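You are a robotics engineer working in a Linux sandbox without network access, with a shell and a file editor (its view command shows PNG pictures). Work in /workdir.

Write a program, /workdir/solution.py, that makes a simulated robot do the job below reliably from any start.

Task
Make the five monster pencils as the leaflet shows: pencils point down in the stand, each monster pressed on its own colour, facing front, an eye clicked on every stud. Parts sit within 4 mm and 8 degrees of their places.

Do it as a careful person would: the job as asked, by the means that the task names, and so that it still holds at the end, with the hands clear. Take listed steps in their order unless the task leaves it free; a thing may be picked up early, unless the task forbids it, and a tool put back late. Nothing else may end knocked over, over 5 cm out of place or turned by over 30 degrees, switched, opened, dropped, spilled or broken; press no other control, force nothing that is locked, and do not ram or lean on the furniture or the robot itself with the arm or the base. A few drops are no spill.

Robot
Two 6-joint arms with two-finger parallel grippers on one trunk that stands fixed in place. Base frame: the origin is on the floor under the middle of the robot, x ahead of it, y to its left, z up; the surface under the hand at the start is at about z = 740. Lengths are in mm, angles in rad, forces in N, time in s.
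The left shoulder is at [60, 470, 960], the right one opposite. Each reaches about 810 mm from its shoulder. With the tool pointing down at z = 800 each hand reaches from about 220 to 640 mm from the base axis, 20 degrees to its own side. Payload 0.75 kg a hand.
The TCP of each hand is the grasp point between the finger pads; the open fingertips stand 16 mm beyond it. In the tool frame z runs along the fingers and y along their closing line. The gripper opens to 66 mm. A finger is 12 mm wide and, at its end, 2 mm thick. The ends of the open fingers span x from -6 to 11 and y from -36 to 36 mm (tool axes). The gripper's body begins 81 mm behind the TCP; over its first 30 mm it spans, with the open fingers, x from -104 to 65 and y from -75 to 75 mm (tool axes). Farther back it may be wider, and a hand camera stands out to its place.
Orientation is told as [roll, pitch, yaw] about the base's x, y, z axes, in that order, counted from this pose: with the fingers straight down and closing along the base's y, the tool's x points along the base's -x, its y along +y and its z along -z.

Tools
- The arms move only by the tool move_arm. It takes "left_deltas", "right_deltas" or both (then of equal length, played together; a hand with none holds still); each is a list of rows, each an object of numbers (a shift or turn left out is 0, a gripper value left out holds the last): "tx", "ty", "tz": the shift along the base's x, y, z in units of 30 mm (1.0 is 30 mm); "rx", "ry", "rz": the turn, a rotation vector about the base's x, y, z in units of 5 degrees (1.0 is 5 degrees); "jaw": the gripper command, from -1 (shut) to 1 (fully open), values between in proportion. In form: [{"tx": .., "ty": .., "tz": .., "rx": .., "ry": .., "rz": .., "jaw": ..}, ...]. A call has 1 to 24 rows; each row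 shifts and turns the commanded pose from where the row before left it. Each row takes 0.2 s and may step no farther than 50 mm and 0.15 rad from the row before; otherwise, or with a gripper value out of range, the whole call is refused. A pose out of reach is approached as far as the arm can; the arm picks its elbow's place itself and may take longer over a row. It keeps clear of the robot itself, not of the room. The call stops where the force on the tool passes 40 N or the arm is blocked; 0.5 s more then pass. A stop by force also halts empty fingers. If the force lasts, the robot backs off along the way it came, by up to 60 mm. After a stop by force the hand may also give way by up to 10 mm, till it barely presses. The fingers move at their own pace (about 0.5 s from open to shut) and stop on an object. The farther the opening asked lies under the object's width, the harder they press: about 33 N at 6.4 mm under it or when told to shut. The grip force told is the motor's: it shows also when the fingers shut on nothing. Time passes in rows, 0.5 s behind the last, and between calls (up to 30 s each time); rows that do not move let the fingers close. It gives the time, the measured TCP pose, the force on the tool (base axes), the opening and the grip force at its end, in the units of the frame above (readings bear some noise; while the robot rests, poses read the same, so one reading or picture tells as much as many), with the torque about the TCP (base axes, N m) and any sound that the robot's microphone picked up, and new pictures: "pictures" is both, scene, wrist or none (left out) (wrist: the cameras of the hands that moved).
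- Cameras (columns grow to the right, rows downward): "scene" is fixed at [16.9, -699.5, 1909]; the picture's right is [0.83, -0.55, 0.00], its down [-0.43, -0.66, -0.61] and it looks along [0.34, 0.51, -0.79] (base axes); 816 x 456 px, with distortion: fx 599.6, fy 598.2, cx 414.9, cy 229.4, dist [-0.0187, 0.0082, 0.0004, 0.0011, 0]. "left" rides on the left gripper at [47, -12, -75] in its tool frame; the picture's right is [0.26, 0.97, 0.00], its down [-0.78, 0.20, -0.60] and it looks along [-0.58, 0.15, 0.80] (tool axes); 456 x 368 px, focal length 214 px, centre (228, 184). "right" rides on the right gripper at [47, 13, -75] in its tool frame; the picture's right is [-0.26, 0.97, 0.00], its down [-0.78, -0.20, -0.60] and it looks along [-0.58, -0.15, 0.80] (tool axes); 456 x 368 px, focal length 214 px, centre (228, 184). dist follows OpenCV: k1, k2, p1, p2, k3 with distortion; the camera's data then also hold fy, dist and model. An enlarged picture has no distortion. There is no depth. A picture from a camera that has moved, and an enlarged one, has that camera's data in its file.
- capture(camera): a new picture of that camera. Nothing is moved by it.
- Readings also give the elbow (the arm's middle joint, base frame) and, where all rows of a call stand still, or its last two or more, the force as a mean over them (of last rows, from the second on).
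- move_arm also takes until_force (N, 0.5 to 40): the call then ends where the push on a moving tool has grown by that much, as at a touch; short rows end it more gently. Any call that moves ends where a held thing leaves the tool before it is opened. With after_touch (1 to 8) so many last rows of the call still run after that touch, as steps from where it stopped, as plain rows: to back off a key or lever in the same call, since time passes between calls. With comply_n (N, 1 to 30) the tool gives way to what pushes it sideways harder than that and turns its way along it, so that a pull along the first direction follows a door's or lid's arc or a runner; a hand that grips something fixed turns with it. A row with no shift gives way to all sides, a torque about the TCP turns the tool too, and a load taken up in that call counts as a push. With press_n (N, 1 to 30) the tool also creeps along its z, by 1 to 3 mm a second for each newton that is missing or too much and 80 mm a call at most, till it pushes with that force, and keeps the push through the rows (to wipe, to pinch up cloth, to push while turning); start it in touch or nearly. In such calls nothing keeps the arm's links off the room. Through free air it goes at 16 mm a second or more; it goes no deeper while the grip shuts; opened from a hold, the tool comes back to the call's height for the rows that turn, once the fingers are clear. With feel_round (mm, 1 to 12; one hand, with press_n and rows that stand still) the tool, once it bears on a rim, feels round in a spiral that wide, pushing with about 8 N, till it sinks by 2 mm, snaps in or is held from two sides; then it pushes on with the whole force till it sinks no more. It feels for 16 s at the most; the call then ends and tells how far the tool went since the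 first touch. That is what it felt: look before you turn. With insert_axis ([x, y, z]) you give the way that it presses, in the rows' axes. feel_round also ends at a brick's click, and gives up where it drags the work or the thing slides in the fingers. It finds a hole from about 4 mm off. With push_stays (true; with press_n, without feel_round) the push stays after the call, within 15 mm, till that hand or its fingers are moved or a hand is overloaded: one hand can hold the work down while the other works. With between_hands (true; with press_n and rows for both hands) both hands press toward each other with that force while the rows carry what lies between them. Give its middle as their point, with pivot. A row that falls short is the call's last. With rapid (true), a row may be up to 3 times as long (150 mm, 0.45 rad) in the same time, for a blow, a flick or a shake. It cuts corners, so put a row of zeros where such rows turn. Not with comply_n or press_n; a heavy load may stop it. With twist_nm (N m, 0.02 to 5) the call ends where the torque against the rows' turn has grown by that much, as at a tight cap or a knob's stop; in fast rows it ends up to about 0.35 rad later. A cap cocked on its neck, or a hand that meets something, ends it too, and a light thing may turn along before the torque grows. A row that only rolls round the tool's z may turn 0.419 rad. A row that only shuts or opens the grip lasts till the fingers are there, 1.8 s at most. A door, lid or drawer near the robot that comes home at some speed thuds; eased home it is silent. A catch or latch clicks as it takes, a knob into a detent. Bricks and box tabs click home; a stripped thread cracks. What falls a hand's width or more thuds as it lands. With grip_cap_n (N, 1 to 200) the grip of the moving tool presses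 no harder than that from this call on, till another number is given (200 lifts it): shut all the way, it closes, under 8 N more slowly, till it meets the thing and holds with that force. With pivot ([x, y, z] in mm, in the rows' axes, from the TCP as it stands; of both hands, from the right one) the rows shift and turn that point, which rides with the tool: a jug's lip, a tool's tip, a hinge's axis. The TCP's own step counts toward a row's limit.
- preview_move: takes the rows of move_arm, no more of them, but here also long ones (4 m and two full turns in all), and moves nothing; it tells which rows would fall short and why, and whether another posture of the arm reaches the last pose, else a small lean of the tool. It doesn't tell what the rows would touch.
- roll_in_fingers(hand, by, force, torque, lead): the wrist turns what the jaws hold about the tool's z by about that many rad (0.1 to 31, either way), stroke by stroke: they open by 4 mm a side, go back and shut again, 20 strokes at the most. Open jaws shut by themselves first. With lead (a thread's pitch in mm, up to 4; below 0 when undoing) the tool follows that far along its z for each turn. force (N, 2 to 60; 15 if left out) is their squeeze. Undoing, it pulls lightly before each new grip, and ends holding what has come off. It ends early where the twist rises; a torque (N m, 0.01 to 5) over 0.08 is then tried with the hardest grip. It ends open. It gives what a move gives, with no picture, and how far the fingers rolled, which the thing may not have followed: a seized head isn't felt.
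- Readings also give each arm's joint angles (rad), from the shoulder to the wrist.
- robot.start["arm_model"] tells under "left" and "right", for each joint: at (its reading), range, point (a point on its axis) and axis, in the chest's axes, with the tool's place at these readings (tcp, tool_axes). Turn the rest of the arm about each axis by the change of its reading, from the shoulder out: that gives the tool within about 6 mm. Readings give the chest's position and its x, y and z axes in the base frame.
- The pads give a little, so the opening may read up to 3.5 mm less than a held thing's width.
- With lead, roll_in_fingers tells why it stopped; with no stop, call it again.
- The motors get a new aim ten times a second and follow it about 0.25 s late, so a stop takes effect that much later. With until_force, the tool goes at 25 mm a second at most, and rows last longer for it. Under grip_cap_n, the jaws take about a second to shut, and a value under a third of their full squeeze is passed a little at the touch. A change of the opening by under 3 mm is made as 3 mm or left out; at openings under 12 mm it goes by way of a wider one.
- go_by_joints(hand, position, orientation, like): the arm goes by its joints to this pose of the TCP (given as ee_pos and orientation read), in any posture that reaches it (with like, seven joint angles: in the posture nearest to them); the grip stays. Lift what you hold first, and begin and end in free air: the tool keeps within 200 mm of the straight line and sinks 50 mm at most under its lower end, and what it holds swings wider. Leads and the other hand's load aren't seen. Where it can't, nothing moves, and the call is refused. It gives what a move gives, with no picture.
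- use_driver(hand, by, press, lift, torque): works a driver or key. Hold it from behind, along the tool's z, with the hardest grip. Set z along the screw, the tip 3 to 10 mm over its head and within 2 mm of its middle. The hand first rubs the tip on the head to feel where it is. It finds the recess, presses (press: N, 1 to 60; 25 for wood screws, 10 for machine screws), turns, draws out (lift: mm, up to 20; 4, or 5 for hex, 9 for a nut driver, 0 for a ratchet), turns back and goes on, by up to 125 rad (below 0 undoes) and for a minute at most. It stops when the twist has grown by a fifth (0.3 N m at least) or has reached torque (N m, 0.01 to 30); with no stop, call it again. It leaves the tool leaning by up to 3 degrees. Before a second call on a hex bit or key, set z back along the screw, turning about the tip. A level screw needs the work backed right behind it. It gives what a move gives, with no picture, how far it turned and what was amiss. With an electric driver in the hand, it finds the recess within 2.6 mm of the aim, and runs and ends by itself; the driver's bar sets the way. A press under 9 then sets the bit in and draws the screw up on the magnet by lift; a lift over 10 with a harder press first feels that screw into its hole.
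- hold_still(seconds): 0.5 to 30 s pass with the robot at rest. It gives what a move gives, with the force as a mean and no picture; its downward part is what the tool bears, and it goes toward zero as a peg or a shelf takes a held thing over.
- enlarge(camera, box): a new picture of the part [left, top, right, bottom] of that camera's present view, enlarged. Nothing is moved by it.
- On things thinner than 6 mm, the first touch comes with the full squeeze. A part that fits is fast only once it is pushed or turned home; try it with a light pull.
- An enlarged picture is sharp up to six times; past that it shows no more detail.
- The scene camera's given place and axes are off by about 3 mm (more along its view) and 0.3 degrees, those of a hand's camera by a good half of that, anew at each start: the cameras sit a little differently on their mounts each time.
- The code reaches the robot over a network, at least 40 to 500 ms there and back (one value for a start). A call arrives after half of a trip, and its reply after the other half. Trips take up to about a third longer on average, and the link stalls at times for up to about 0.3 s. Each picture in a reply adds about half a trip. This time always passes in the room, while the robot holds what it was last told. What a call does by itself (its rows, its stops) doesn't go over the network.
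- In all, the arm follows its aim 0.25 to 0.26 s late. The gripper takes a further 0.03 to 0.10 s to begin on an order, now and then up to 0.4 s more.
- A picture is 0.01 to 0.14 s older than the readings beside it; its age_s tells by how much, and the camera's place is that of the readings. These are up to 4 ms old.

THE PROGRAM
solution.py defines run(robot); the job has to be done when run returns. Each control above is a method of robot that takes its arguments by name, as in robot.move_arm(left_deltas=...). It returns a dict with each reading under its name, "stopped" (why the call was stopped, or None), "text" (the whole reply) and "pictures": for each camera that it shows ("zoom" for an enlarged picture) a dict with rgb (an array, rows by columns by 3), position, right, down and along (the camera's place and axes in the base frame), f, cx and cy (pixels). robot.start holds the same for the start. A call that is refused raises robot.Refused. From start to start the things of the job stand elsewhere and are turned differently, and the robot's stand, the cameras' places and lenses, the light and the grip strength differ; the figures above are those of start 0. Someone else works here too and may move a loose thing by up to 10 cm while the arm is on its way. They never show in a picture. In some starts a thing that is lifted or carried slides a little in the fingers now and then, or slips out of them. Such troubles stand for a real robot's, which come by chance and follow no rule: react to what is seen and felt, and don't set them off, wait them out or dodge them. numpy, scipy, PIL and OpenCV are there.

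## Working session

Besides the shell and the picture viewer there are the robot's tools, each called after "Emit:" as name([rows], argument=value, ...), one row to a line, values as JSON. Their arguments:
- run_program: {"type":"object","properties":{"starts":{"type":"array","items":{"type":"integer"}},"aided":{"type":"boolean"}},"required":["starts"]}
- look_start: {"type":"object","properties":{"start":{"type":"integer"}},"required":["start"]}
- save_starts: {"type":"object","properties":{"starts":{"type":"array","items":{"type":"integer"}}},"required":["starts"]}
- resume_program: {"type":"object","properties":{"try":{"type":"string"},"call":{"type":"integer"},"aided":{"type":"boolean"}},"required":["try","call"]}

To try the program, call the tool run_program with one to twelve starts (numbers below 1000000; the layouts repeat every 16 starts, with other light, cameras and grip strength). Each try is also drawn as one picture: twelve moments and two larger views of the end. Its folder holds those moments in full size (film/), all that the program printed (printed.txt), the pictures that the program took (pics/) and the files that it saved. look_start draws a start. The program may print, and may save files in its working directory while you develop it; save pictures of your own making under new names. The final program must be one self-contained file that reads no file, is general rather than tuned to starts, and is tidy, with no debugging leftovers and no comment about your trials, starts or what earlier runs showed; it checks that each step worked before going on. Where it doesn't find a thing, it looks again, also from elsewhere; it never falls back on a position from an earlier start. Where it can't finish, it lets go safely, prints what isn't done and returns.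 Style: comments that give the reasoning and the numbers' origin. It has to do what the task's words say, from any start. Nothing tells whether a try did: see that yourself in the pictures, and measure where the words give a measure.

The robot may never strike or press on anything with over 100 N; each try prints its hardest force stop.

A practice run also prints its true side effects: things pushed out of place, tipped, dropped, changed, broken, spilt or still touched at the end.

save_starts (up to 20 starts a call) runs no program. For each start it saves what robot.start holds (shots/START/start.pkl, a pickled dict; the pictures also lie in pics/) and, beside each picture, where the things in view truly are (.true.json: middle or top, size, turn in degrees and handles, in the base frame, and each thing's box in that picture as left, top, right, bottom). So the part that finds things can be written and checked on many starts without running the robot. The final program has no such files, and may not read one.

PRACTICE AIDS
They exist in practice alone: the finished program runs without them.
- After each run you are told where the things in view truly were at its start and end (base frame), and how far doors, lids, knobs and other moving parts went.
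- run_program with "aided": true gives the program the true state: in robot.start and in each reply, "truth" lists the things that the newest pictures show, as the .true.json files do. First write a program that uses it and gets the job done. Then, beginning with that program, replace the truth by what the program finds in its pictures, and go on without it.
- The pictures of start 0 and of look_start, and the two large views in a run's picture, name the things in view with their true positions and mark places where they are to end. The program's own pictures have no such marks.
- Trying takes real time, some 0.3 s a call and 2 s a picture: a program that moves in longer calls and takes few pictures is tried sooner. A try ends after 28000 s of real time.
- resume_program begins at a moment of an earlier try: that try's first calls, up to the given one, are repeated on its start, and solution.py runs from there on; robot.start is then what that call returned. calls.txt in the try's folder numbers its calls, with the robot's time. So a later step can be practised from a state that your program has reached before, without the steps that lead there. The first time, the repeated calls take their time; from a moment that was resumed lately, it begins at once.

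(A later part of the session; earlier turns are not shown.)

View /tmp/a.png

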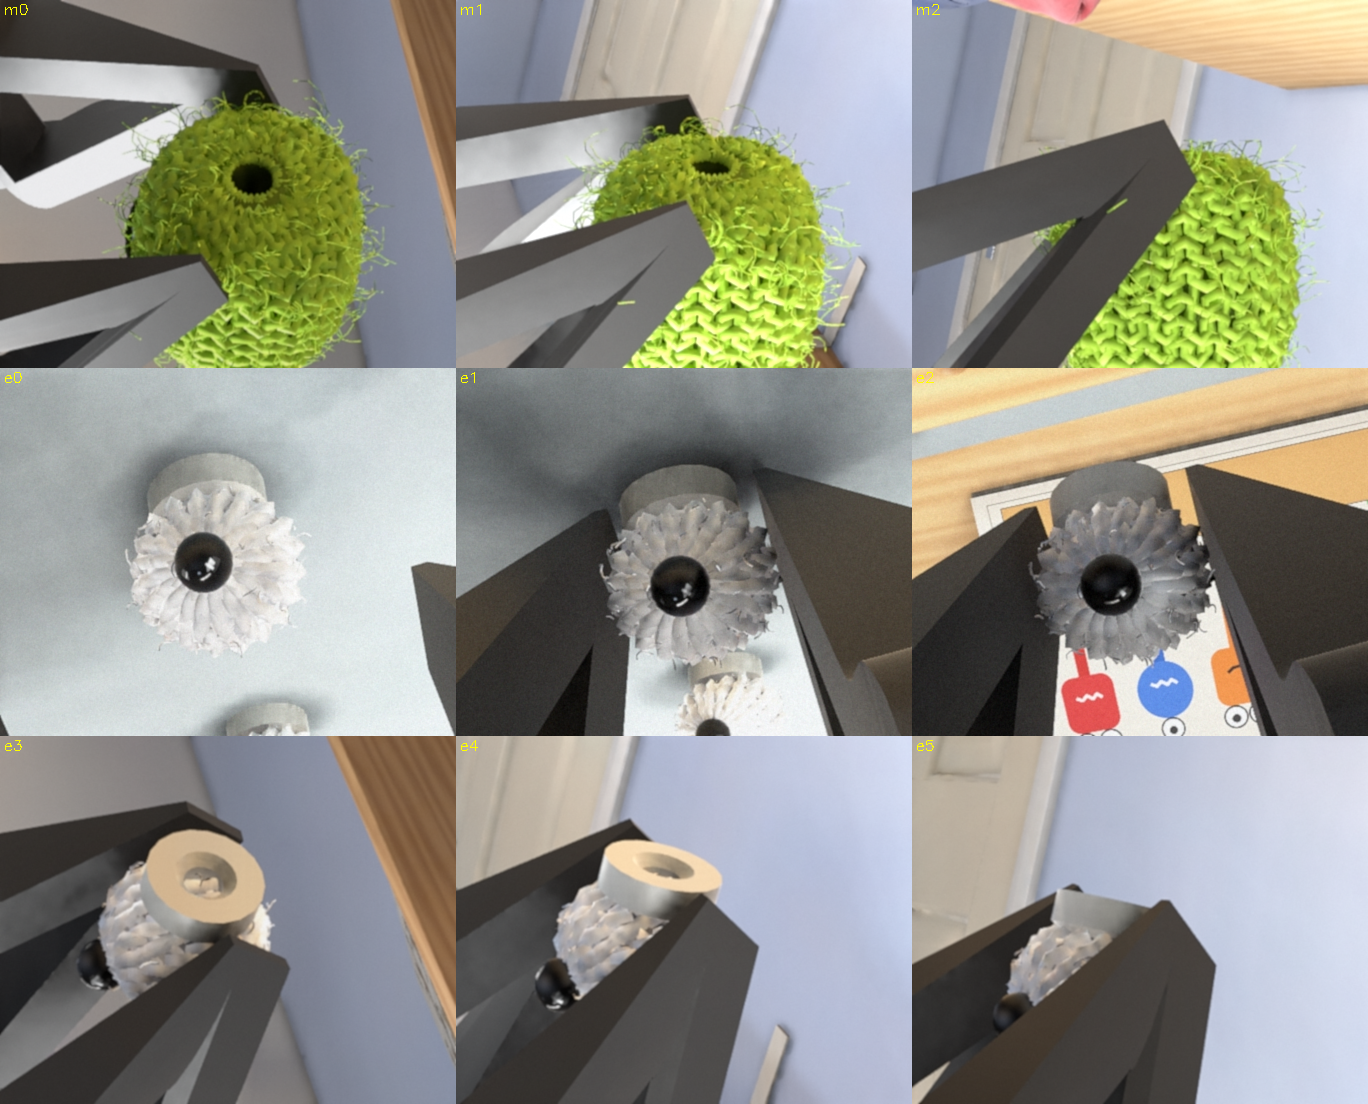

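```bash
cd /workdir; ls; ls dev runs; cat dev/lib1.py
```

```text
dev
pics
runs
shots
solution.py
start0
dev:
ba.py
base0.py
fit.py
hand.py
kin0.py
lib1.py
meas.py
sfm.py
show.py
t1.py
t2.py
t3.py
t4.py
t5.py
t6.py
t7.py
u.py

runs:
002_start4
003_start4
004_start0
005_start0
005_start6
006_start0
007_start0
008_start0
009_start0
010_start0
011_start0
import numpy as np, cv2, pickle, time
from scipy.spatial.transform import Rotation as Rot
np.set_printoptions(suppress=True,precision=1,linewidth=170)
OUT=open('o.txt','w',buffering=1)
def log(*a): print(*a,file=OUT)
UP=np.array([0,0,1.])
def Rz(a): c,s=np.cos(a),np.sin(a); return np.array([[c,-s,0],[s,c,0],[0,0,1.]])
def Ry(a): c,s=np.cos(a),np.sin(a); return np.array([[c,0,s],[0,1,0],[-s,0,c]])
R0=np.diag([-1.,1.,-1.])
def rotvec(R): return Rot.from_matrix(R).as_rotvec()
def rotm(v): return Rot.from_rotvec(v).as_matrix()
def tool(az,tilt,roll=0): return Rz(np.radians(az))@Ry(-np.radians(tilt))@R0@Rz(np.radians(roll))
LO=np.array([-3.05,-1.81,0.035,-3.05,-1.83,-3.05]); HI=np.array([3.05,1.22,3.1,3.05,2.199,3.05])
L1=np.hypot(59.55,300); A1=np.arctan2(59.55,300)
BAND=np.array([3,34,14,8,8,8])*1e-3
class Arm:
    def __init__(a,bot,name):
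        a.bot,a.name=bot,name; a.s=1 if name=='right' else -1; a.S=np.array([60,-470.*a.s,960]); a.off=np.zeros(6); a.slack=np.zeros(6)
    D=np.array([5.7,0,0])
    def fk(a,q):
        s=a.s; A=Rz(s*q[0]); E=a.S+A@Ry(q[1])@np.array([59.55,0,300]); F=A@Ry(q[1]+q[2]); W=E+F[:,2]*300
        R=F@Rz(s*q[3])@Ry(q[4])@Rz(s*q[5]); return W+R[:,2]*199.7+a.D,R
    def ik(a,p,R,g=1):
        s=a.s; W=np.array(p)-R[:,2]*199.7-a.S-a.D; az=np.arctan2(W[1],W[0]); r=np.hypot(W[0],W[1]); c=(W@W-L1*L1-300**2)/(2*L1*300)
        if abs(c)>1: return None
        b=np.arccos(c); up=np.arctan2(r,W[2])-np.arctan2(300*np.sin(b),L1+300*c); M=(Rz(az)@Ry(up+b)).T@R
        return np.array([s*az,up-A1,b+A1,s*np.arctan2(g*M[1,2],g*M[0,2]),g*np.arccos(np.clip(M[2,2],-1,1)),s*np.arctan2(g*M[2,1],-g*M[2,0])])
    def read(a,r):
        n=a.name
        if n+'_ee_pos' not in r: return
        j=np.delete(r[n+'_joint angles'],2); q=a.ik(r[n+'_ee_pos']+a.D,Rot.from_euler('xyz',r[n+'_orientation']).as_matrix()@R0,np.sign(j[4]) or 1)
        a.q=q if q is not None and np.abs(q-j).max()<.05 else j
        a.gap=r[n+'_finger_gap']; a.F=np.array(r[n+'_force']); a.grip=r[n+'_grasp_force']
    def pose(a): return a.fk(a.q+a.off)
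    def send(a,Q,jaw=None,hold=0,**kw):
        P=[a.fk(q) for q in [a.aim]+list(Q)]; rows=[]
        for (p0,Ra),(p1,Rb) in zip(P[:-1],P[1:]):
            rows.append(dict(zip(['tx','ty','tz','rx','ry','rz'],map(float,np.r_[(p1-p0)/30,np.degrees(rotvec(Rb@Ra.T))/5]))))
        rows+=[{'tx':0.} for _ in range(hold)]
        if jaw is not None: rows[0]['jaw']=float(np.clip(jaw/33-1,-1,1))
        while rows:
            r=a.bot.call('move_arm',**{a.name+'_deltas':rows[:24]},**kw); rows=rows[24:]
            if r['stopped']: log('STOP',r['stopped']); a.aim=a.q.copy(); a.slack[:]=0; return r
        if len(Q): a.aim=Q[-1].copy()
        return r
    def dense(a,Q,step=35,rstep=.11):
        out=[]
        for q0,q1 in zip(Q[:-1],Q[1:]):
            n=1
            while True:
                S=[q0+(q1-q0)*k/n for k in range(n+1)]; P=[a.fk(q) for q in S]
                w=max(max(np.linalg.norm(x[0]-y[0])/step,np.linalg.norm(rotvec(x[1]@y[1].T))/rstep) for x,y in zip(P[:-1],P[1:])); w=max(w,np.abs(q1-q0).max()/n/.16)
                if w<=1: break
                n=max(n+1,int(n*w))
            out+=S[1:]
        return out
    def follow(a,Q,**kw):
        "Q: wanted read joints; the aim leads each by half its dead band"
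        prev=a.q; C=[]; base=a.aim-a.q-a.slack; base=-np.array([0,12,3,0,0,0])*1e-3 if kw.pop('fresh',False) else base
        for q in Q:
            a.slack=np.clip(a.slack+(q-prev)*6,-BAND/2,BAND/2); prev=q; C.append(q+base+a.slack)
        step=kw.pop('step',40)
        return a.send(a.dense([a.aim]+C,step,.13),**kw)
    def joint_to(a,p,R,**kw):
        q=a.ik(p,R)-a.off; log('joint_to',a.name,np.array(p).round(),np.round(q,2).tolist())
        return a.follow(a.dense([a.q,q]),fresh=True,**kw)
    def line(a,p,R=None,step=30,**kw):
        p0,Ra=a.pose(); R=Ra if R is None else R; w=rotvec(R@Ra.T); p=np.array(p,float)
        n=int(max(1,np.ceil(np.linalg.norm(p-p0)/step),np.ceil(np.linalg.norm(w)/.1)))
        return a.follow([a.ik(p0+(p-p0)*k/n,rotm(w*k/n)@Ra)-a.off for k in range(1,n+1)],**kw)
    def err(a,p,R):
        pm,Rm=a.pose(); return np.r_[p-pm,np.degrees(rotvec(R@Rm.T))]
    def settle(a,p,R,tol=(.4,.4,1.5,.6,.6,.6),tries=6):
        tol=np.array(tol); p=np.array(p,float)
        for k in range(tries):
            e=a.err(p,R)
            if (np.abs(e)<tol).all(): break
            pm,Rm=a.pose(); J=np.zeros((6,6))
            for i in range(6):
                q=a.q+a.off; q[i]+=1e-4; pp,RR=a.fk(q); J[:,i]=np.r_[pp-pm,np.degrees(rotvec(RR@Rm.T))]/1e-4/tol
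            best=None
            for m in range(1,64):
                I=[i for i in range(6) if m>>i&1]; d=np.zeros(6); d[I]=np.linalg.solve(J[:,I].T@J[:,I]+np.eye(len(I))*100,J[:,I].T@(e/tol))
                take=(np.sign(d)*BAND/2-a.slack)*(d!=0)
                c=((J@d-e/tol)**2).sum()+((np.linalg.norm(J,axis=0)*(.12*np.abs(take)+.15*np.abs(d)))**2).sum()
                if best is None or c<best[0]: best=(c,d,take)
            _,d,take=best; q0=a.q.copy(); a.send([a.aim+d+take*.8],hold=1)
            a.slack=np.clip(a.slack+d+take*.8-(a.q-q0),-BAND/2,BAND/2); mv=np.abs(a.q-q0)>2e-3; a.slack[mv&(d!=0)]=(np.sign(d)*BAND/2)[mv&(d!=0)]
        log(' settle',a.name,k,a.err(p,R))
    def jaw(a,mm,hold=4,**kw): return a.send([],jaw=mm,hold=hold,**kw)
    def sync(a):
        p,R=a.fk(a.aim); a.bot.call('go_by_joints',hand=a.name,position=(p-a.D).tolist(),orientation=Rot.from_matrix(R@R0.T).as_euler('xyz').tolist(),like=np.insert(a.aim,2,0).tolist())
class Bot:
    def __init__(b,robot):
        b.r=robot; b.L,b.R=Arm(b,'left'),Arm(b,'right'); b.truth=robot.start.get('truth'); b.n=0; b.scene=robot.capture(camera='scene'); b.truth=b.scene.get('truth')
        for a in (b.L,b.R):
            a.read(robot.start); a.aim=a.q.copy()
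    def call(b,name,**kw):
        r=getattr(b.r,name)(**kw); b.n+=1
        for a in (b.L,b.R): a.read(r)
        b.truth=r.get('truth',b.truth)
        extra=[l for l in r['text'].split('\n') if not l.startswith(('time','left','right','chest','taken')) and 'times; it' not in l]
        if extra: log('   >>',b.n,extra)
        return r
    def near(b,name,p):
        T=[t for t in b.truth if name in t['name']]
        t=min(T,key=lambda t:np.linalg.norm(np.array(t['centre'])-p)); return t['centre'],t['yaw'],t['tilt']
    def look(b,a,P,half,name=None):
        "zoom on point P, half-width in mm"
        if a is None: c=b.scene['pictures']['scene']; pos=c['position']; C=np.stack([c['right'],c['down'],c['along']],1); W,H=816,456
        else:
            p,R=a.pose(); pos=p+R@[47,12.6*a.s,-75]; r=np.array([-.254*a.s,.967,0]); al=np.array([-.577,-.152*a.s,.803]); C=R@np.stack([r,np.cross(al,r),al],1); c=dict(f=214.5,cx=228,cy=184); W,H=456,368
        Y=C.T@(np.array(P)-pos); u,v=c['f']*Y[:2]/Y[2]+[c['cx'],c['cy']]; h=c['f']*half/Y[2]
        box=[int(max(0,u-h)),int(max(0,v-h*H/W)),int(min(W,u+h)),int(min(H,v+h*H/W))]
        try: r=b.call('enlarge',camera=a.name if a else 'scene',box=box)
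        except b.r.Refused as e: log('refused',e,box); return
        if name: cv2.imwrite(name+'.png',r['pictures']['zoom']['rgb'][:,:,::-1])
        return r['pictures']['zoom']
def cal0(b):
    b.L.off=np.radians([-0.63,-0.13,0.11,1.58,1.71,2.26]); b.R.off=np.radians([-0.22,-0.47,0.04,0.75,0.77,0.68])
HOLES=np.array([[525.7,150-66*k,805.] for k in range(5)])
def watch(a,P,az,elev,dist):
    al=np.array([-.577,-.152*a.s,.803]); R=tool(0,54+elev); v=R@al; R=Rz(np.radians(az)-np.arctan2(v[1],v[0]))@R
    c=np.array(P)-R@al*dist; return c-R@[47,12.6*a.s,-75],R
```

```bash
cd /workdir; cat dev/t7.py; cat dev/show.py; cat dev/u.py
```

```text
def run(robot):
    b=Bot(robot); cal0(b); L,A=b.L,b.R; L.sync(); A.sync(); D=[]
    def rec(a,tag):
        r=a.send([],hold=3,pictures='wrist'); D.append((a.name,tag,a.aim.copy(),a.q.copy(),r))
    A.joint_to([300,-380,1000],tool(0,0))
    for a,y,az,tilt in ((L,100,0,35),(L,20,-25,55),(A,-70,0,35),(A,-20,25,55)):
        if a is A and az==0: L.joint_to([300,380,1000],tool(0,0))
        R=tool(az,tilt); t=np.array([515,y,805.])-R@[6,0,16]
        a.joint_to(t+[-30,0,90],R,jaw=50); a.line(t+[0,0,10],R); a.settle(t+[0,0,6],R); rec(a,'free')
        p0=a.fk(a.aim+a.off)
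        for z in (15,25,35,45,55,35,15):
            a.send(a.dense([a.aim,a.ik(p0[0]-[0,0,z],p0[1])-a.off],4)); rec(a,z); log(a.name,z,a.err(t,R),a.F)
        a.line(t+[-30,0,100],R); a.sync()
    pickle.dump(D,open('D.pkl','wb'))
    # peg capture
    g=np.array([530,-242,792.]); Rg=tool(9,45); t=g-Rg[:,2]*8
    A.joint_to(t+[-60,0,140],Rg,jaw=66); A.line(t-Rg[:,2]*55,Rg); A.line(t,Rg,step=8); A.settle(t,Rg); A.jaw(0); p,R=A.pose()
    for d in ((1.5,0),(0,2.5),(-2.5,0),(0,-3.2),(4,0)):
        A.line(p+[0,0,40],R,step=8); A.line(p+[*d,30],R,step=8); A.settle(p+[*d,27],R); o=[b.near('monster',g)[0]]
        for z in (20,12,4):
            A.line(p+[*d,z],R,step=3); o+=[b.near('monster',g)[0],A.err(p+[*d,z],R)[:3]]
        log(d,*o)
    A.line(p+[0,0,50],R,step=8); S=np.array([350,-30,1000.]); A.line(p+[-100,50,200],R); A.joint_to(S,tool(20,50))
    for n,el in (('m0',55),('m1',30),('m2',0)):
        P,Ro=watch(L,S-[0,0,10],-65,el,170); L.joint_to(P,Ro,jaw=66); L.settle(P,Ro,tries=1); b.look(L,S+A.pose()[1][:,2]*8-[0,0,12],36,n)
    L.joint_to([300,380,1000],tool(0,0)); A.joint_to(p+[-60,0,120],R); A.line(p+[0,0,32],R); A.settle(p+[0,0,27],R); A.line(p,R,step=3); A.jaw(66); A.line(p-R[:,2]*70+[0,0,30])
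    g=np.array([377,-250,760.]); Rg=tool(-21,35); t=g-Rg[:,2]*10-Rg[:,0]*2.5
    A.joint_to(t+[-20,0,100],Rg,jaw=40); A.line(t-Rg[:,2]*40,Rg); A.settle(t-Rg[:,2]*35,Rg); b.look(A,g,25,'e0');  A.line(t,Rg,step=6); A.settle(t,Rg); A.jaw(0); log('eye',A.gap,A.pose()[0]-t,b.near('eye',g)); b.look(A,g,25,'e1')
    A.line(t+[0,0,100]); A.joint_to(S,tool(0,35)); A.settle(S,tool(0,35)); c=S+A.pose()[1][:,2]*10; b.look(A,c,25,'e2'); log(b.near('eye',c),c)
    for n,el in (('e3',50),('e4',25),('e5',0)):
        P,Ro=watch(L,c,-55,el,150); L.joint_to(P,Ro); L.settle(P,Ro,tries=1); b.look(L,c,25,n)
import sys,glob; sys.path.insert(0,'/workdir/dev')
from u import *
d=sys.argv[1]; n=int(sys.argv[2]); sc=float(sys.argv[3]); f=[x for p in sys.argv[4:] for x in sorted(glob.glob(f'/workdir/runs/{d}/{p}'))]
ims=[]
for x in f:
    im=cv2.resize(cv2.imread(x),None,fx=sc,fy=sc,interpolation=cv2.INTER_AREA); cv2.putText(im,x.split('/')[-1][:-4],(3,14),0,.5,(0,255,255),1); ims.append(im)
cv2.imwrite('/tmp/a.png',grid(ims,n))
import numpy as np, cv2, json, pickle
def cam(path):
    d=json.load(open(path)); 
    return {k:(np.array(v) if isinstance(v,list) else v) for k,v in d.items()}
def ray(c,uv):
    u,v=uv
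    if 'dist' in c:
        K=np.array([[c['f'],0,c['cx']],[0,c.get('fy',c['f']),c['cy']],[0,0,1]])
        x,y=cv2.undistortPoints(np.array([[[u,v]]],float),K,np.array(c['dist'],float))[0,0]
    else: x,y=(u-c['cx'])/c['f'],(v-c['cy'])/c['f']
    d=c['along']+x*c['right']+y*c['down']; return d/np.linalg.norm(d)
def onz(c,uv,z):
    d=ray(c,uv); return c['position']+d*(z-c['position'][2])/d[2]
def proj(c,P):
    P=np.atleast_2d(P)-c['position']; z=P@c['along']; x=P@c['right']/z; y=P@c['down']/z
    if 'dist' in c:
        k1,k2,p1,p2,k3=c['dist']; r2=x*x+y*y; g=1+k1*r2+k2*r2*r2+k3*r2**3
        x,y=x*g+2*p1*x*y+p2*(r2+2*x*x), y*g+p1*(r2+2*y*y)+2*p2*x*y
    return np.stack([c['cx']+c['f']*x,c['cy']+c.get('fy',c['f'])*y],1)
def grid(ims,n):
    h=max(i.shape[0] for i in ims); w=max(i.shape[1] for i in ims)
    ims=[cv2.copyMakeBorder(i if i.ndim==3 else cv2.cvtColor(i,cv2.COLOR_GRAY2BGR),0,h-i.shape[0],0,w-i.shape[1],0) for i in ims]
    while len(ims)%n: ims.append(np.zeros_like(ims[0]))
    return np.vstack([np.hstack(ims[i:i+n]) for i in range(0,len(ims),n)])
```

```bash
cd /workdir; cat dev/sfm.py; cat dev/ba.py; cat dev/fit.py
```

```text
import sys; sys.path.insert(0,'/workdir/dev')
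from u import *; from kin0 import *
from scipy.optimize import least_squares
from scipy.sparse import lil_matrix
import itertools
run=sys.argv[1]
L=pickle.load(open(f'/workdir/runs/{run}/log.pkl','rb'))
V=[]
for tag,r,c in L:
    for h,p in (r.get('pictures') or {}).items():
        V.append(dict(h=h,p=p,r=r))
sift=cv2.SIFT_create(contrastThreshold=0.02)
for v in V:
    p=v['p']; g=cv2.cvtColor(p['rgb'],cv2.COLOR_RGB2GRAY); G=cv2.resize(g,None,fx=2,fy=2,interpolation=cv2.INTER_CUBIC)
    m=(cv2.erode(cv2.medianBlur(G,9),np.ones((7,7)))>60).astype(np.uint8)
    k,d=sift.detectAndCompute(G,m); d=np.sqrt(d/d.sum(1,keepdims=True))
    uv=np.array([(np.array(x.pt)+.5-0.25)/2 for x in k])   # pixel centre at +.5
    if 'dist' in p:
        K=np.array([[p['f'],0,p['cx']],[0,p['fy'],p['cy']],[0,0,1]]); n=cv2.undistortPoints(uv[:,None],K,p['dist'])[:,0]
    else: n=(uv-[p['cx'],p['cy']])/p['f']
    v.update(n=n,d=d.astype(np.float32),R=Rot.from_matrix(np.stack([p['right'],p['down'],p['along']],1)).as_matrix(),c=p['position'])
par={}
def find(a):
    while par.setdefault(a,a)!=a: a=par[a]
    return a
bf=cv2.BFMatcher()
for i,j in itertools.combinations(range(len(V)),2):
    a,b=V[i],V[j]; M=[m for m,n in bf.knnMatch(a['d'],b['d'],k=2) if m.distance<.78*n.distance]
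    if len(M)<10: continue
    I=np.array([m.queryIdx for m in M]);J=np.array([m.trainIdx for m in M])
    ra=np.c_[a['n'][I],np.ones(len(I))]@a['R'].T; rb=np.c_[b['n'][J],np.ones(len(I))]@b['R'].T
    t=b['c']-a['c']; nn=np.cross(t,ra); e=np.abs((nn*rb).sum(1))/np.linalg.norm(nn,axis=1)/np.linalg.norm(rb,axis=1)
    ok=e<.15; I,J=I[ok],J[ok]
    if len(I)<10: continue
    E,inl=cv2.findEssentialMat(a['n'][I],b['n'][J],np.eye(3),cv2.RANSAC,.999,.8/214)
    if inl is None or inl.sum()<12: continue
    for x,y in zip(I[inl[:,0]>0],J[inl[:,0]>0]): par[find((i,int(x)))]=find((j,int(y)))
T={}
for k in list(par): T.setdefault(find(k),[]).append(k)
T=[t for t in T.values() if len(t)>=4 and len(set(i for i,_ in t))==len(t)]
pickle.dump((V,T),open(f'/tmp/{run}_tr.pkl','wb'))
print(len(T),np.bincount([i for t in T for i,_ in t],minlength=len(V)))
import sys; sys.path.insert(0,'/workdir/dev')
from u import *; from kin0 import *
run=sys.argv[1]
V,T=pickle.load(open(f'/tmp/{run}_tr.pkl','rb'))
ci=np.array([i for t in T for i,_ in t]); pi=np.array([k for k,t in enumerate(T) for _ in t]); n=np.array([V[i]['n'][j] for t in T for i,j in t])
R=np.array([v['R'] for v in V]); C=np.array([v['c'] for v in V]); Rr,Cr=R.copy(),C.copy(); f=np.array([v['p']['f'] for v in V])
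d=np.einsum('kij,kj->ki',R[ci],np.c_[n,np.ones(len(n))]); d/=np.linalg.norm(d,axis=1)[:,None]
M=np.eye(3)-d[:,:,None]*d[:,None]; A=np.zeros((len(T),3,3)); b=np.zeros((len(T),3)); np.add.at(A,pi,M); np.add.at(b,pi,np.einsum('kij,kj->ki',M,C[ci]))
X=np.linalg.solve(A+1e-3*np.eye(3),(b+1e-3*np.array([700,0,800]))[...,None])[...,0]
def sk(v): o=np.zeros(v.shape+(3,)); o[...,0,1]=-v[...,2];o[...,0,2]=v[...,1];o[...,1,0]=v[...,2];o[...,1,2]=-v[...,0];o[...,2,0]=-v[...,1];o[...,2,1]=v[...,0]; return o
sg=np.array([[np.radians(.3)]*3+[3]*3 if v['h']=='scene' else [np.radians(4)]*3+[10]*3 for v in V])
nc=len(V)
for it in range(60):
    sc=max(.5,20*.8**it)
    D=X[pi]-C[ci]; Y=np.einsum('kji,kj->ki',R[ci],D); z=np.maximum(Y[:,2],30); r=(Y[:,:2]/z[:,None]-n)*f[ci,None]
    P=np.zeros((len(z),2,3)); P[:,0,0]=P[:,1,1]=1/z; P[:,:,2]=-Y[:,:2]/z[:,None]**2; P=f[ci,None,None]*P@R[ci].transpose(0,2,1)
    Jc=np.concatenate([P@sk(D),-P],2); w=1/(1+(r**2).sum(1)/sc**2)/.4**2*(Y[:,2]>30)
    U=np.zeros((nc,6,6)); np.add.at(U,ci,w[:,None,None]*Jc.transpose(0,2,1)@Jc); gc=np.zeros((nc,6)); np.add.at(gc,ci,w[:,None]*np.einsum('kij,ki->kj',Jc,r))
    e=np.c_[Rot.from_matrix(R@Rr.transpose(0,2,1)).as_rotvec(),C-Cr]; U+=np.eye(6)/sg[:,None]**2; gc+=e/sg**2
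    Vv=np.zeros((len(T),3,3)); np.add.at(Vv,pi,w[:,None,None]*P.transpose(0,2,1)@P); Vv+=1e-4*np.eye(3); gp=np.zeros((len(T),3)); np.add.at(gp,pi,w[:,None]*np.einsum('kij,ki->kj',P,r))
    W=np.zeros((nc,len(T),6,3)); W[ci,pi]=w[:,None,None]*Jc.transpose(0,2,1)@P
    Vi=np.linalg.inv(Vv); WV=(W@Vi[None]).transpose(0,2,1,3).reshape(nc*6,-1); Wf=W.transpose(0,2,1,3).reshape(nc*6,-1)
    from scipy.linalg import block_diag
    S=block_diag(*U)-WV@Wf.T; dc=-np.linalg.solve(S,gc.ravel()-WV@gp.ravel()); dp=-np.einsum('kij,kj->ki',Vi,gp+(Wf.T@dc).reshape(-1,3))
    dc=dc.reshape(-1,6); R=Rot.from_rotvec(dc[:,:3]).as_matrix()@R; C=C+dc[:,3:]; X+=dp
print('median px',np.median(np.linalg.norm(r,axis=1)))
sd=np.sqrt(np.diag(np.linalg.inv(S))).reshape(-1,6)
for i,v in enumerate(V):
    v['Rt'],v['ct'],v['sd']=R[i],C[i],sd[i]
    if v['h']=='scene': print('scene',np.degrees(e[i,:3]).round(2),e[i,3:].round(1)); continue
    h=v['h']; Rt=rpy2R(v['r'][h+'_orientation']); t=np.array(v['r'][h+'_ee_pos']); dR=R[i]@Rr[i].T
    if len(sys.argv)>2: print(h[0],np.round(v['r'][h+'_joint angles'],1)[[0,1,3,4,5,6]],'w',np.degrees(e[i,:3]).round(1),'tool',np.degrees(Rt.T@e[i,:3]).round(1),'dtcp',(C[i]+dR@(t-Cr[i])-t).round(0),sd[i,3:].max().round())
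pickle.dump((V,X),open(f'/tmp/{run}_ba.pkl','wb'))
import sys; sys.path.insert(0,'/workdir/dev')
from u import *; from kin0 import *
from scipy.optimize import least_squares
np.set_printoptions(suppress=True,precision=2,linewidth=160)
def torq(h,q):
    s=1 if h=='right' else -1
    p,R,E,W=fk(h,q); S=np.array([60,-470.*s,960]); A=Rz(s*q[0]); F=A@Ry(q[1]+q[3]); g=np.array([0,0,-1.])
    ms=[(.8,(S+E)/2),(.9,(E+W)/2),(.9,W+R[:,2]*70-R[:,0]*10)]
    ax=[(A[:,1],S,0),(A[:,1],E,1),(s*F[:,2],W,2),((F@Rz(s*q[4]))[:,1],W,2),(s*R[:,2],W,2)]
    return np.array([sum(m*np.cross(c-o,g)@a for m,c in ms[k:]) for a,o,k in ax])*.00981
I=[0,1,3,4,5,6]
for run in sys.argv[1:]:
  V,X=pickle.load(open(f'/tmp/{run}_ba.pkl','rb'))
  D=[v for v in V if v['h']!='scene' and v['sd'][3:].max()<2.3]
  for v in D:
    h=v['h']; v['q']=np.array(v['r'][h+'_joint angles']); v['tq']=torq(h,v['q']); p,R,_,_=fk(h,v['q'])
    v['mR']=R.T@v['R']; v['mp']=R.T@(v['c']-p)
  for name,use in (('offs',[1,0,0,0]),('offs+mount',[1,1,0,0]),('offs+mount+sag',[1,1,1,0]),('+play',[1,1,1,1])):
    def res(x,raw=False):
        o=[]; G=Rot.from_rotvec(np.radians(x[:3])).as_matrix()
        for v in D:
            y=x[7:29] if v['h']=='left' else x[29:]; q=v['q'].copy(); q[I]+=np.radians(y[:6])*use[0]; q[I[1:]]+=np.radians(y[12:17]*v['tq']*use[2]+y[17:22]*np.tanh(v['tq']*30)*use[3])
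            p,R,_,_=fk(v['h'],q); Rc=R@Rot.from_rotvec(np.radians(y[6:9])*use[1]).as_matrix(); c=p+Rc@v['mp']+R@y[9:12]*use[1]; Rc=Rc@v['mR']
            c0=np.array([500,0,850]); ct=c0+G@(v['ct']-c0)*(1+x[6]/100)+x[3:6]
            o.append(np.r_[np.degrees(Rot.from_matrix(G@v['Rt']@Rc.T).as_rotvec()),ct-c])
        o=np.array(o)
        return o if raw else np.r_[(o/[.2,.2,.2,1,1,1]).ravel(),x/5]
    x=least_squares(res,np.zeros(51),loss='soft_l1').x; o=res(x,True)
    print(run,name,'rms',np.sqrt((o**2).mean(0)),'max',np.abs(o).max(0))
    if use[2]: print('   G',x[:7]); [print('  ',y[:6],y[6:9],y[9:12],y[12:17],y[17:]) for y in (x[7:29],x[29:])]
```

View /workdir/start0/pics/000_scene.png

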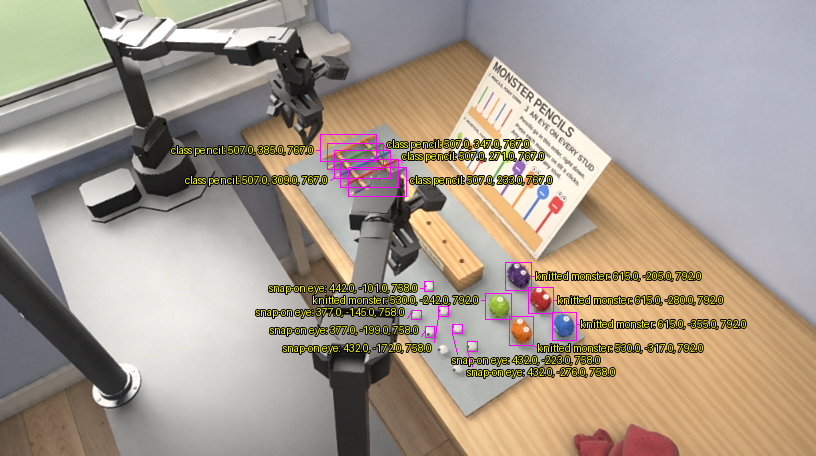

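```bash
cd /workdir; ls runs/011_start0 runs/010_start0 runs/009_start0; python3 dev/show.py 011_start0 3 1 'm?.png' 'e?.png'; cat runs/011_start0/o.txt | grep -v "stops so far" | cut -c1-200 | head -70
```

```text
runs/009_start0:
calls.txt
d.png
film
film.png
hx.pkl
hx.png
hy.pkl
hy.png
o.txt
pics
printed.txt
solution.py

runs/010_start0:
a2.png
a3.png
a4.png
b2.png
b3.png
b4.png
c2.png
c3.png
c4.png
calls.txt
d2.png
d3.png
d4.png
e2.png
e3.png
e4.png
f2.png
f3.png
f4.png
film
film.png
o.txt
pics
printed.txt
solution.py

runs/011_start0:
D.pkl
calls.txt
e0.png
e1.png
e2.png
e3.png
e4.png
e5.png
film
film.png
m0.png
m1.png
m2.png
o.txt
pics
printed.txt
solution.py
joint_to right [ 300 -380 1000] [0.37, -0.33, 2.12, -0.01, 1.35, 0.35]
joint_to left [481. 100. 912.] [0.9, 0.52, 1.45, -0.65, 0.83, 1.19]
 settle left 5 [-1.6 -0.7  1.6 -0.3  0.  -0.7]
left 15 [-4.2  1.9 -2.5  0.1  1.3 -0.8] [-5.   4.8 10.7]
left 25 [-6.   4.  -2.2  0.2  2.  -0.2] [-7.4  6.  17.9]
left 35 [-8.6  5.9 -2.2  0.5  2.9  0.2] [-8.2  4.  23.4]
left 45 [-11.3   7.9  -2.2   1.    3.8   0.5] [-11.4   7.5  30.8]
left 55 [-13.2   9.4  -2.1   1.2   4.7   0.8] [-14.2  10.3  35.5]
left 35 [-12.9   9.   -2.3   0.6   3.8   1.7] [ 1.   2.4 18.3]
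left 15 [-8.2  5.6 -2.2  0.3  2.1  0.7] [ 6.  -4.8  8.6]
joint_to left [476.  24. 909.] [0.97, 0.55, 1.59, -1.36, 0.41, 1.59]
 settle left 4 [ 0.1 -0.2  1.3 -0.4 -0.4  0.3]
left 15 [-1.8  3.8 -3.5  0.5  0.6  0.7] [-3.   5.6 10.5]
left 25 [-4.1  6.4 -3.1  1.   1.6  0.9] [-3.4  5.1 13.9]
left 35 [-6.6  8.5 -3.   1.4  2.4  0.9] [-5.1  6.5 17.1]
left 45 [-8.5 11.1 -2.7  1.8  3.2  1.3] [-3.4  5.9 22.3]
left 55 [-11.1  13.5  -2.4   2.3   4.1   1.3] [-4.7  7.1 25.7]
left 35 [-9.9 10.3 -2.8  1.7  3.   0.6] [ 3.  -4.1 14.9]
left 15 [-5.2  6.  -3.4  0.7  0.9  0.3] [ 3.9 -4.   7. ]
joint_to left [ 300  380 1000] [0.38, -0.33, 2.12, -0.03, 1.33, 0.33]
joint_to right [481. -70. 912.] [0.93, 0.6, 1.31, -0.62, 0.92, 1.21]
 settle right 5 [-1.2 -0.  -0.3  0.2 -0.8  0.1]
right 15 [-2.9 -3.1 -6.  -0.2  0.4 -0.8] [-2.7 -1.  15.9]
right 25 [-4.5 -4.5 -5.9 -0.4  1.2 -1.2] [-5.5 -4.  22.5]
right 35 [-6.4 -6.4 -6.  -0.6  2.  -1.6] [-6.4 -5.4 27.6]
right 45 [-8.3 -8.  -5.9 -1.   2.7 -2. ] [-12.5 -11.5  32.9]
STOP stopped in row 3 (right hand): the force on the tool passed its limit at 40 N (the readings are from after the stop); the commanded pose is now the measured one
right 55 [-9.7 -9.3 -6.7 -1.   3.2 -2.1] [2.5 3.6 0.6]
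right 35 [-9.2 -8.7 -6.5 -1.   2.7 -2.2] [ 0.8 -2.7 12.9]
right 15 [-4.1 -5.  -6.2 -0.3  0.9 -1.1] [3.4 3.4 5.1]
joint_to right [476. -24. 909.] [0.97, 0.55, 1.59, -1.34, 0.42, 1.62]
 settle right 5 [ 0.2 -1.5 -1.   0.  -0.3  0.1]
right 15 [-0.8 -3.1 -6.6 -1.1  0.3  0.4] [-1.1 -2.3 14.2]
right 25 [-4.2 -3.9 -6.3 -1.8  1.   0.3] [-4.7 -7.2 19.5]
right 35 [-8.6 -3.9 -5.8 -2.4  1.8  0.9] [-5.3 -9.9 23. ]
right 45 [-10.4  -5.6  -6.1  -2.1   3.    0.3] [-13.4 -16.6  32.1]
STOP stopped in row 3 (right hand): the force on the tool passed its limit at 40 N (the readings are from after the stop); the commanded pose is now the measured one
right 55 [-11.5  -6.2  -6.7  -2.1   3.5   0.1] [ 1.5  1.5 -0.9]
right 35 [-7.9 -5.1 -5.8 -2.7  1.7  1.2] [ 0.7 -0.2 13.5]
right 15 [-2.3 -3.6 -6.6 -1.3  0.4  0.6] [3.8 5.1 5. ]
joint_to right [ 464. -243.  938.] [0.67, 0.1, 2.1, -1.03, 0.41, 1.34]
 settle right 5 [-0.1  0.5  2.7  0.4 -0.2  0.7]
 settle right 5 [-0.7 -0.8  0.   0.3 -0.6  1. ]
(1.5, 0) [533.0, -241.0, 820.0] [533.0, -240.0, 820.0] [-1.2 -1.8 -6.6] [538.0, -239.0, 819.0] [ -4.6  -2.1 -13.2] [545.0, -238.0, 815.0] [ -6.3  -2.5 -13.6]
 settle right 5 [-0.8  0.3 -0.8  0.6 -0.8  0.6]
(0, 2.5) [533.0, -239.0, 830.0] [532.0, -237.0, 823.0] [ 0.9 -2.  -1. ] [534.0, -237.0, 820.0] [-1.7 -1.5 -5.9] [540.0, -236.0, 819.0] [ -4.8  -2.  -12.6]
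 settle right 5 [-1.4  0.1 -0.4 -0.3  0.9 -0.2]
(-2.5, 0) [534.0, -241.0, 829.0] [532.0, -241.0, 820.0] [1.3 0.2 1.4] [534.0, -239.0, 819.0] [-1.4 -1.4 -5.3] [539.0, -239.0, 818.0] [ -5.6  -2.3 -11.9]
 settle right 5 [ 0.3  0.9  0.6 -0.2  0.1 -0.6]
(0, -3.2) [536.0, -245.0, 828.0] [536.0, -246.0, 820.0] [0.4 1.5 0.9] [538.0, -243.0, 818.0] [-1.7 -0.6 -4.7] [542.0, -242.0, 817.0] [ -4.9  -2.1 -11. ]
 settle right 1 [ 0.1  0.3  0.4 -0.1 -0.1  0.1]
(4, 0) [542.0, -241.0, 828.0] [543.0, -241.0, 822.0] [-1.2  0.1 -0.1] [543.0, -240.0, 817.0] [-0.6 -0.7 -3. ] [546.0, -239.0, 814.0] [-4.1 -1.6 -8.3]
joint_to right [ 350.  -30. 1000.] [1.23, 0.26, 1.69, -0.96, 0.8, 1.41]
joint_to left [330.   9. 922.] [0.88, 0.76, 2.0, 2.62, 1.55, -3.0]
 settle left 0 [-0.2 -0.3  2.9 -0.   0.1 -0. ]
joint_to left [320.  31. 946.] [0.89, 0.36, 2.22, 2.59, 0.93, -2.91]
 settle left 0 [ 0.8 -0.6  2.4 -0.8 -0.3 -0.1]
joint_to left [315.  43. 985.] [0.94, 0.08, 2.03, 1.14, 0.28, -1.41]
 settle left 0 [ 0.4  0.6 -1.1  0.   0.2 -0.2]
joint_to left [ 300  380 1000] [0.38, -0.33, 2.12, -0.03, 1.33, 0.33]
joint_to right [ 464. -242.  915.] [0.68, 0.15, 2.12, -1.17, 0.39, 1.51]
 settle right 5 [-0.3 -0.   2.1  0.1 -0.9 -0.1]
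joint_to right [ 354. -249.  870.] [0.97, 0.17, 2.2, -0.87, 0.81, 1.94]
 settle right 3 [-0.2 -0.1  0.9  0.6 -0.1  0.5]
 settle right 5 [-0.9 -0.1 -1.1  0.9 -0.5  0.6]
eye 17.3 [0.2 2.7 0.9] ([371.0, -199.0, 758.0], -51.0, 0)
joint_to right [ 350.  -30. 1000.] [1.21, 0.42, 1.31, -0.62, 1.22, 1.34]
 settle right 5 [ 0.1 -0.1 -2.1  0.1 -0.3 -0. ]
([437.0, -102.0, 758.0], -99.0, 0) [355.7 -30.  991.8]
joint_to left [333.  -2. 942.] [0.99, 0.64, 2.07, 2.9, 1.36, -3.09]
```

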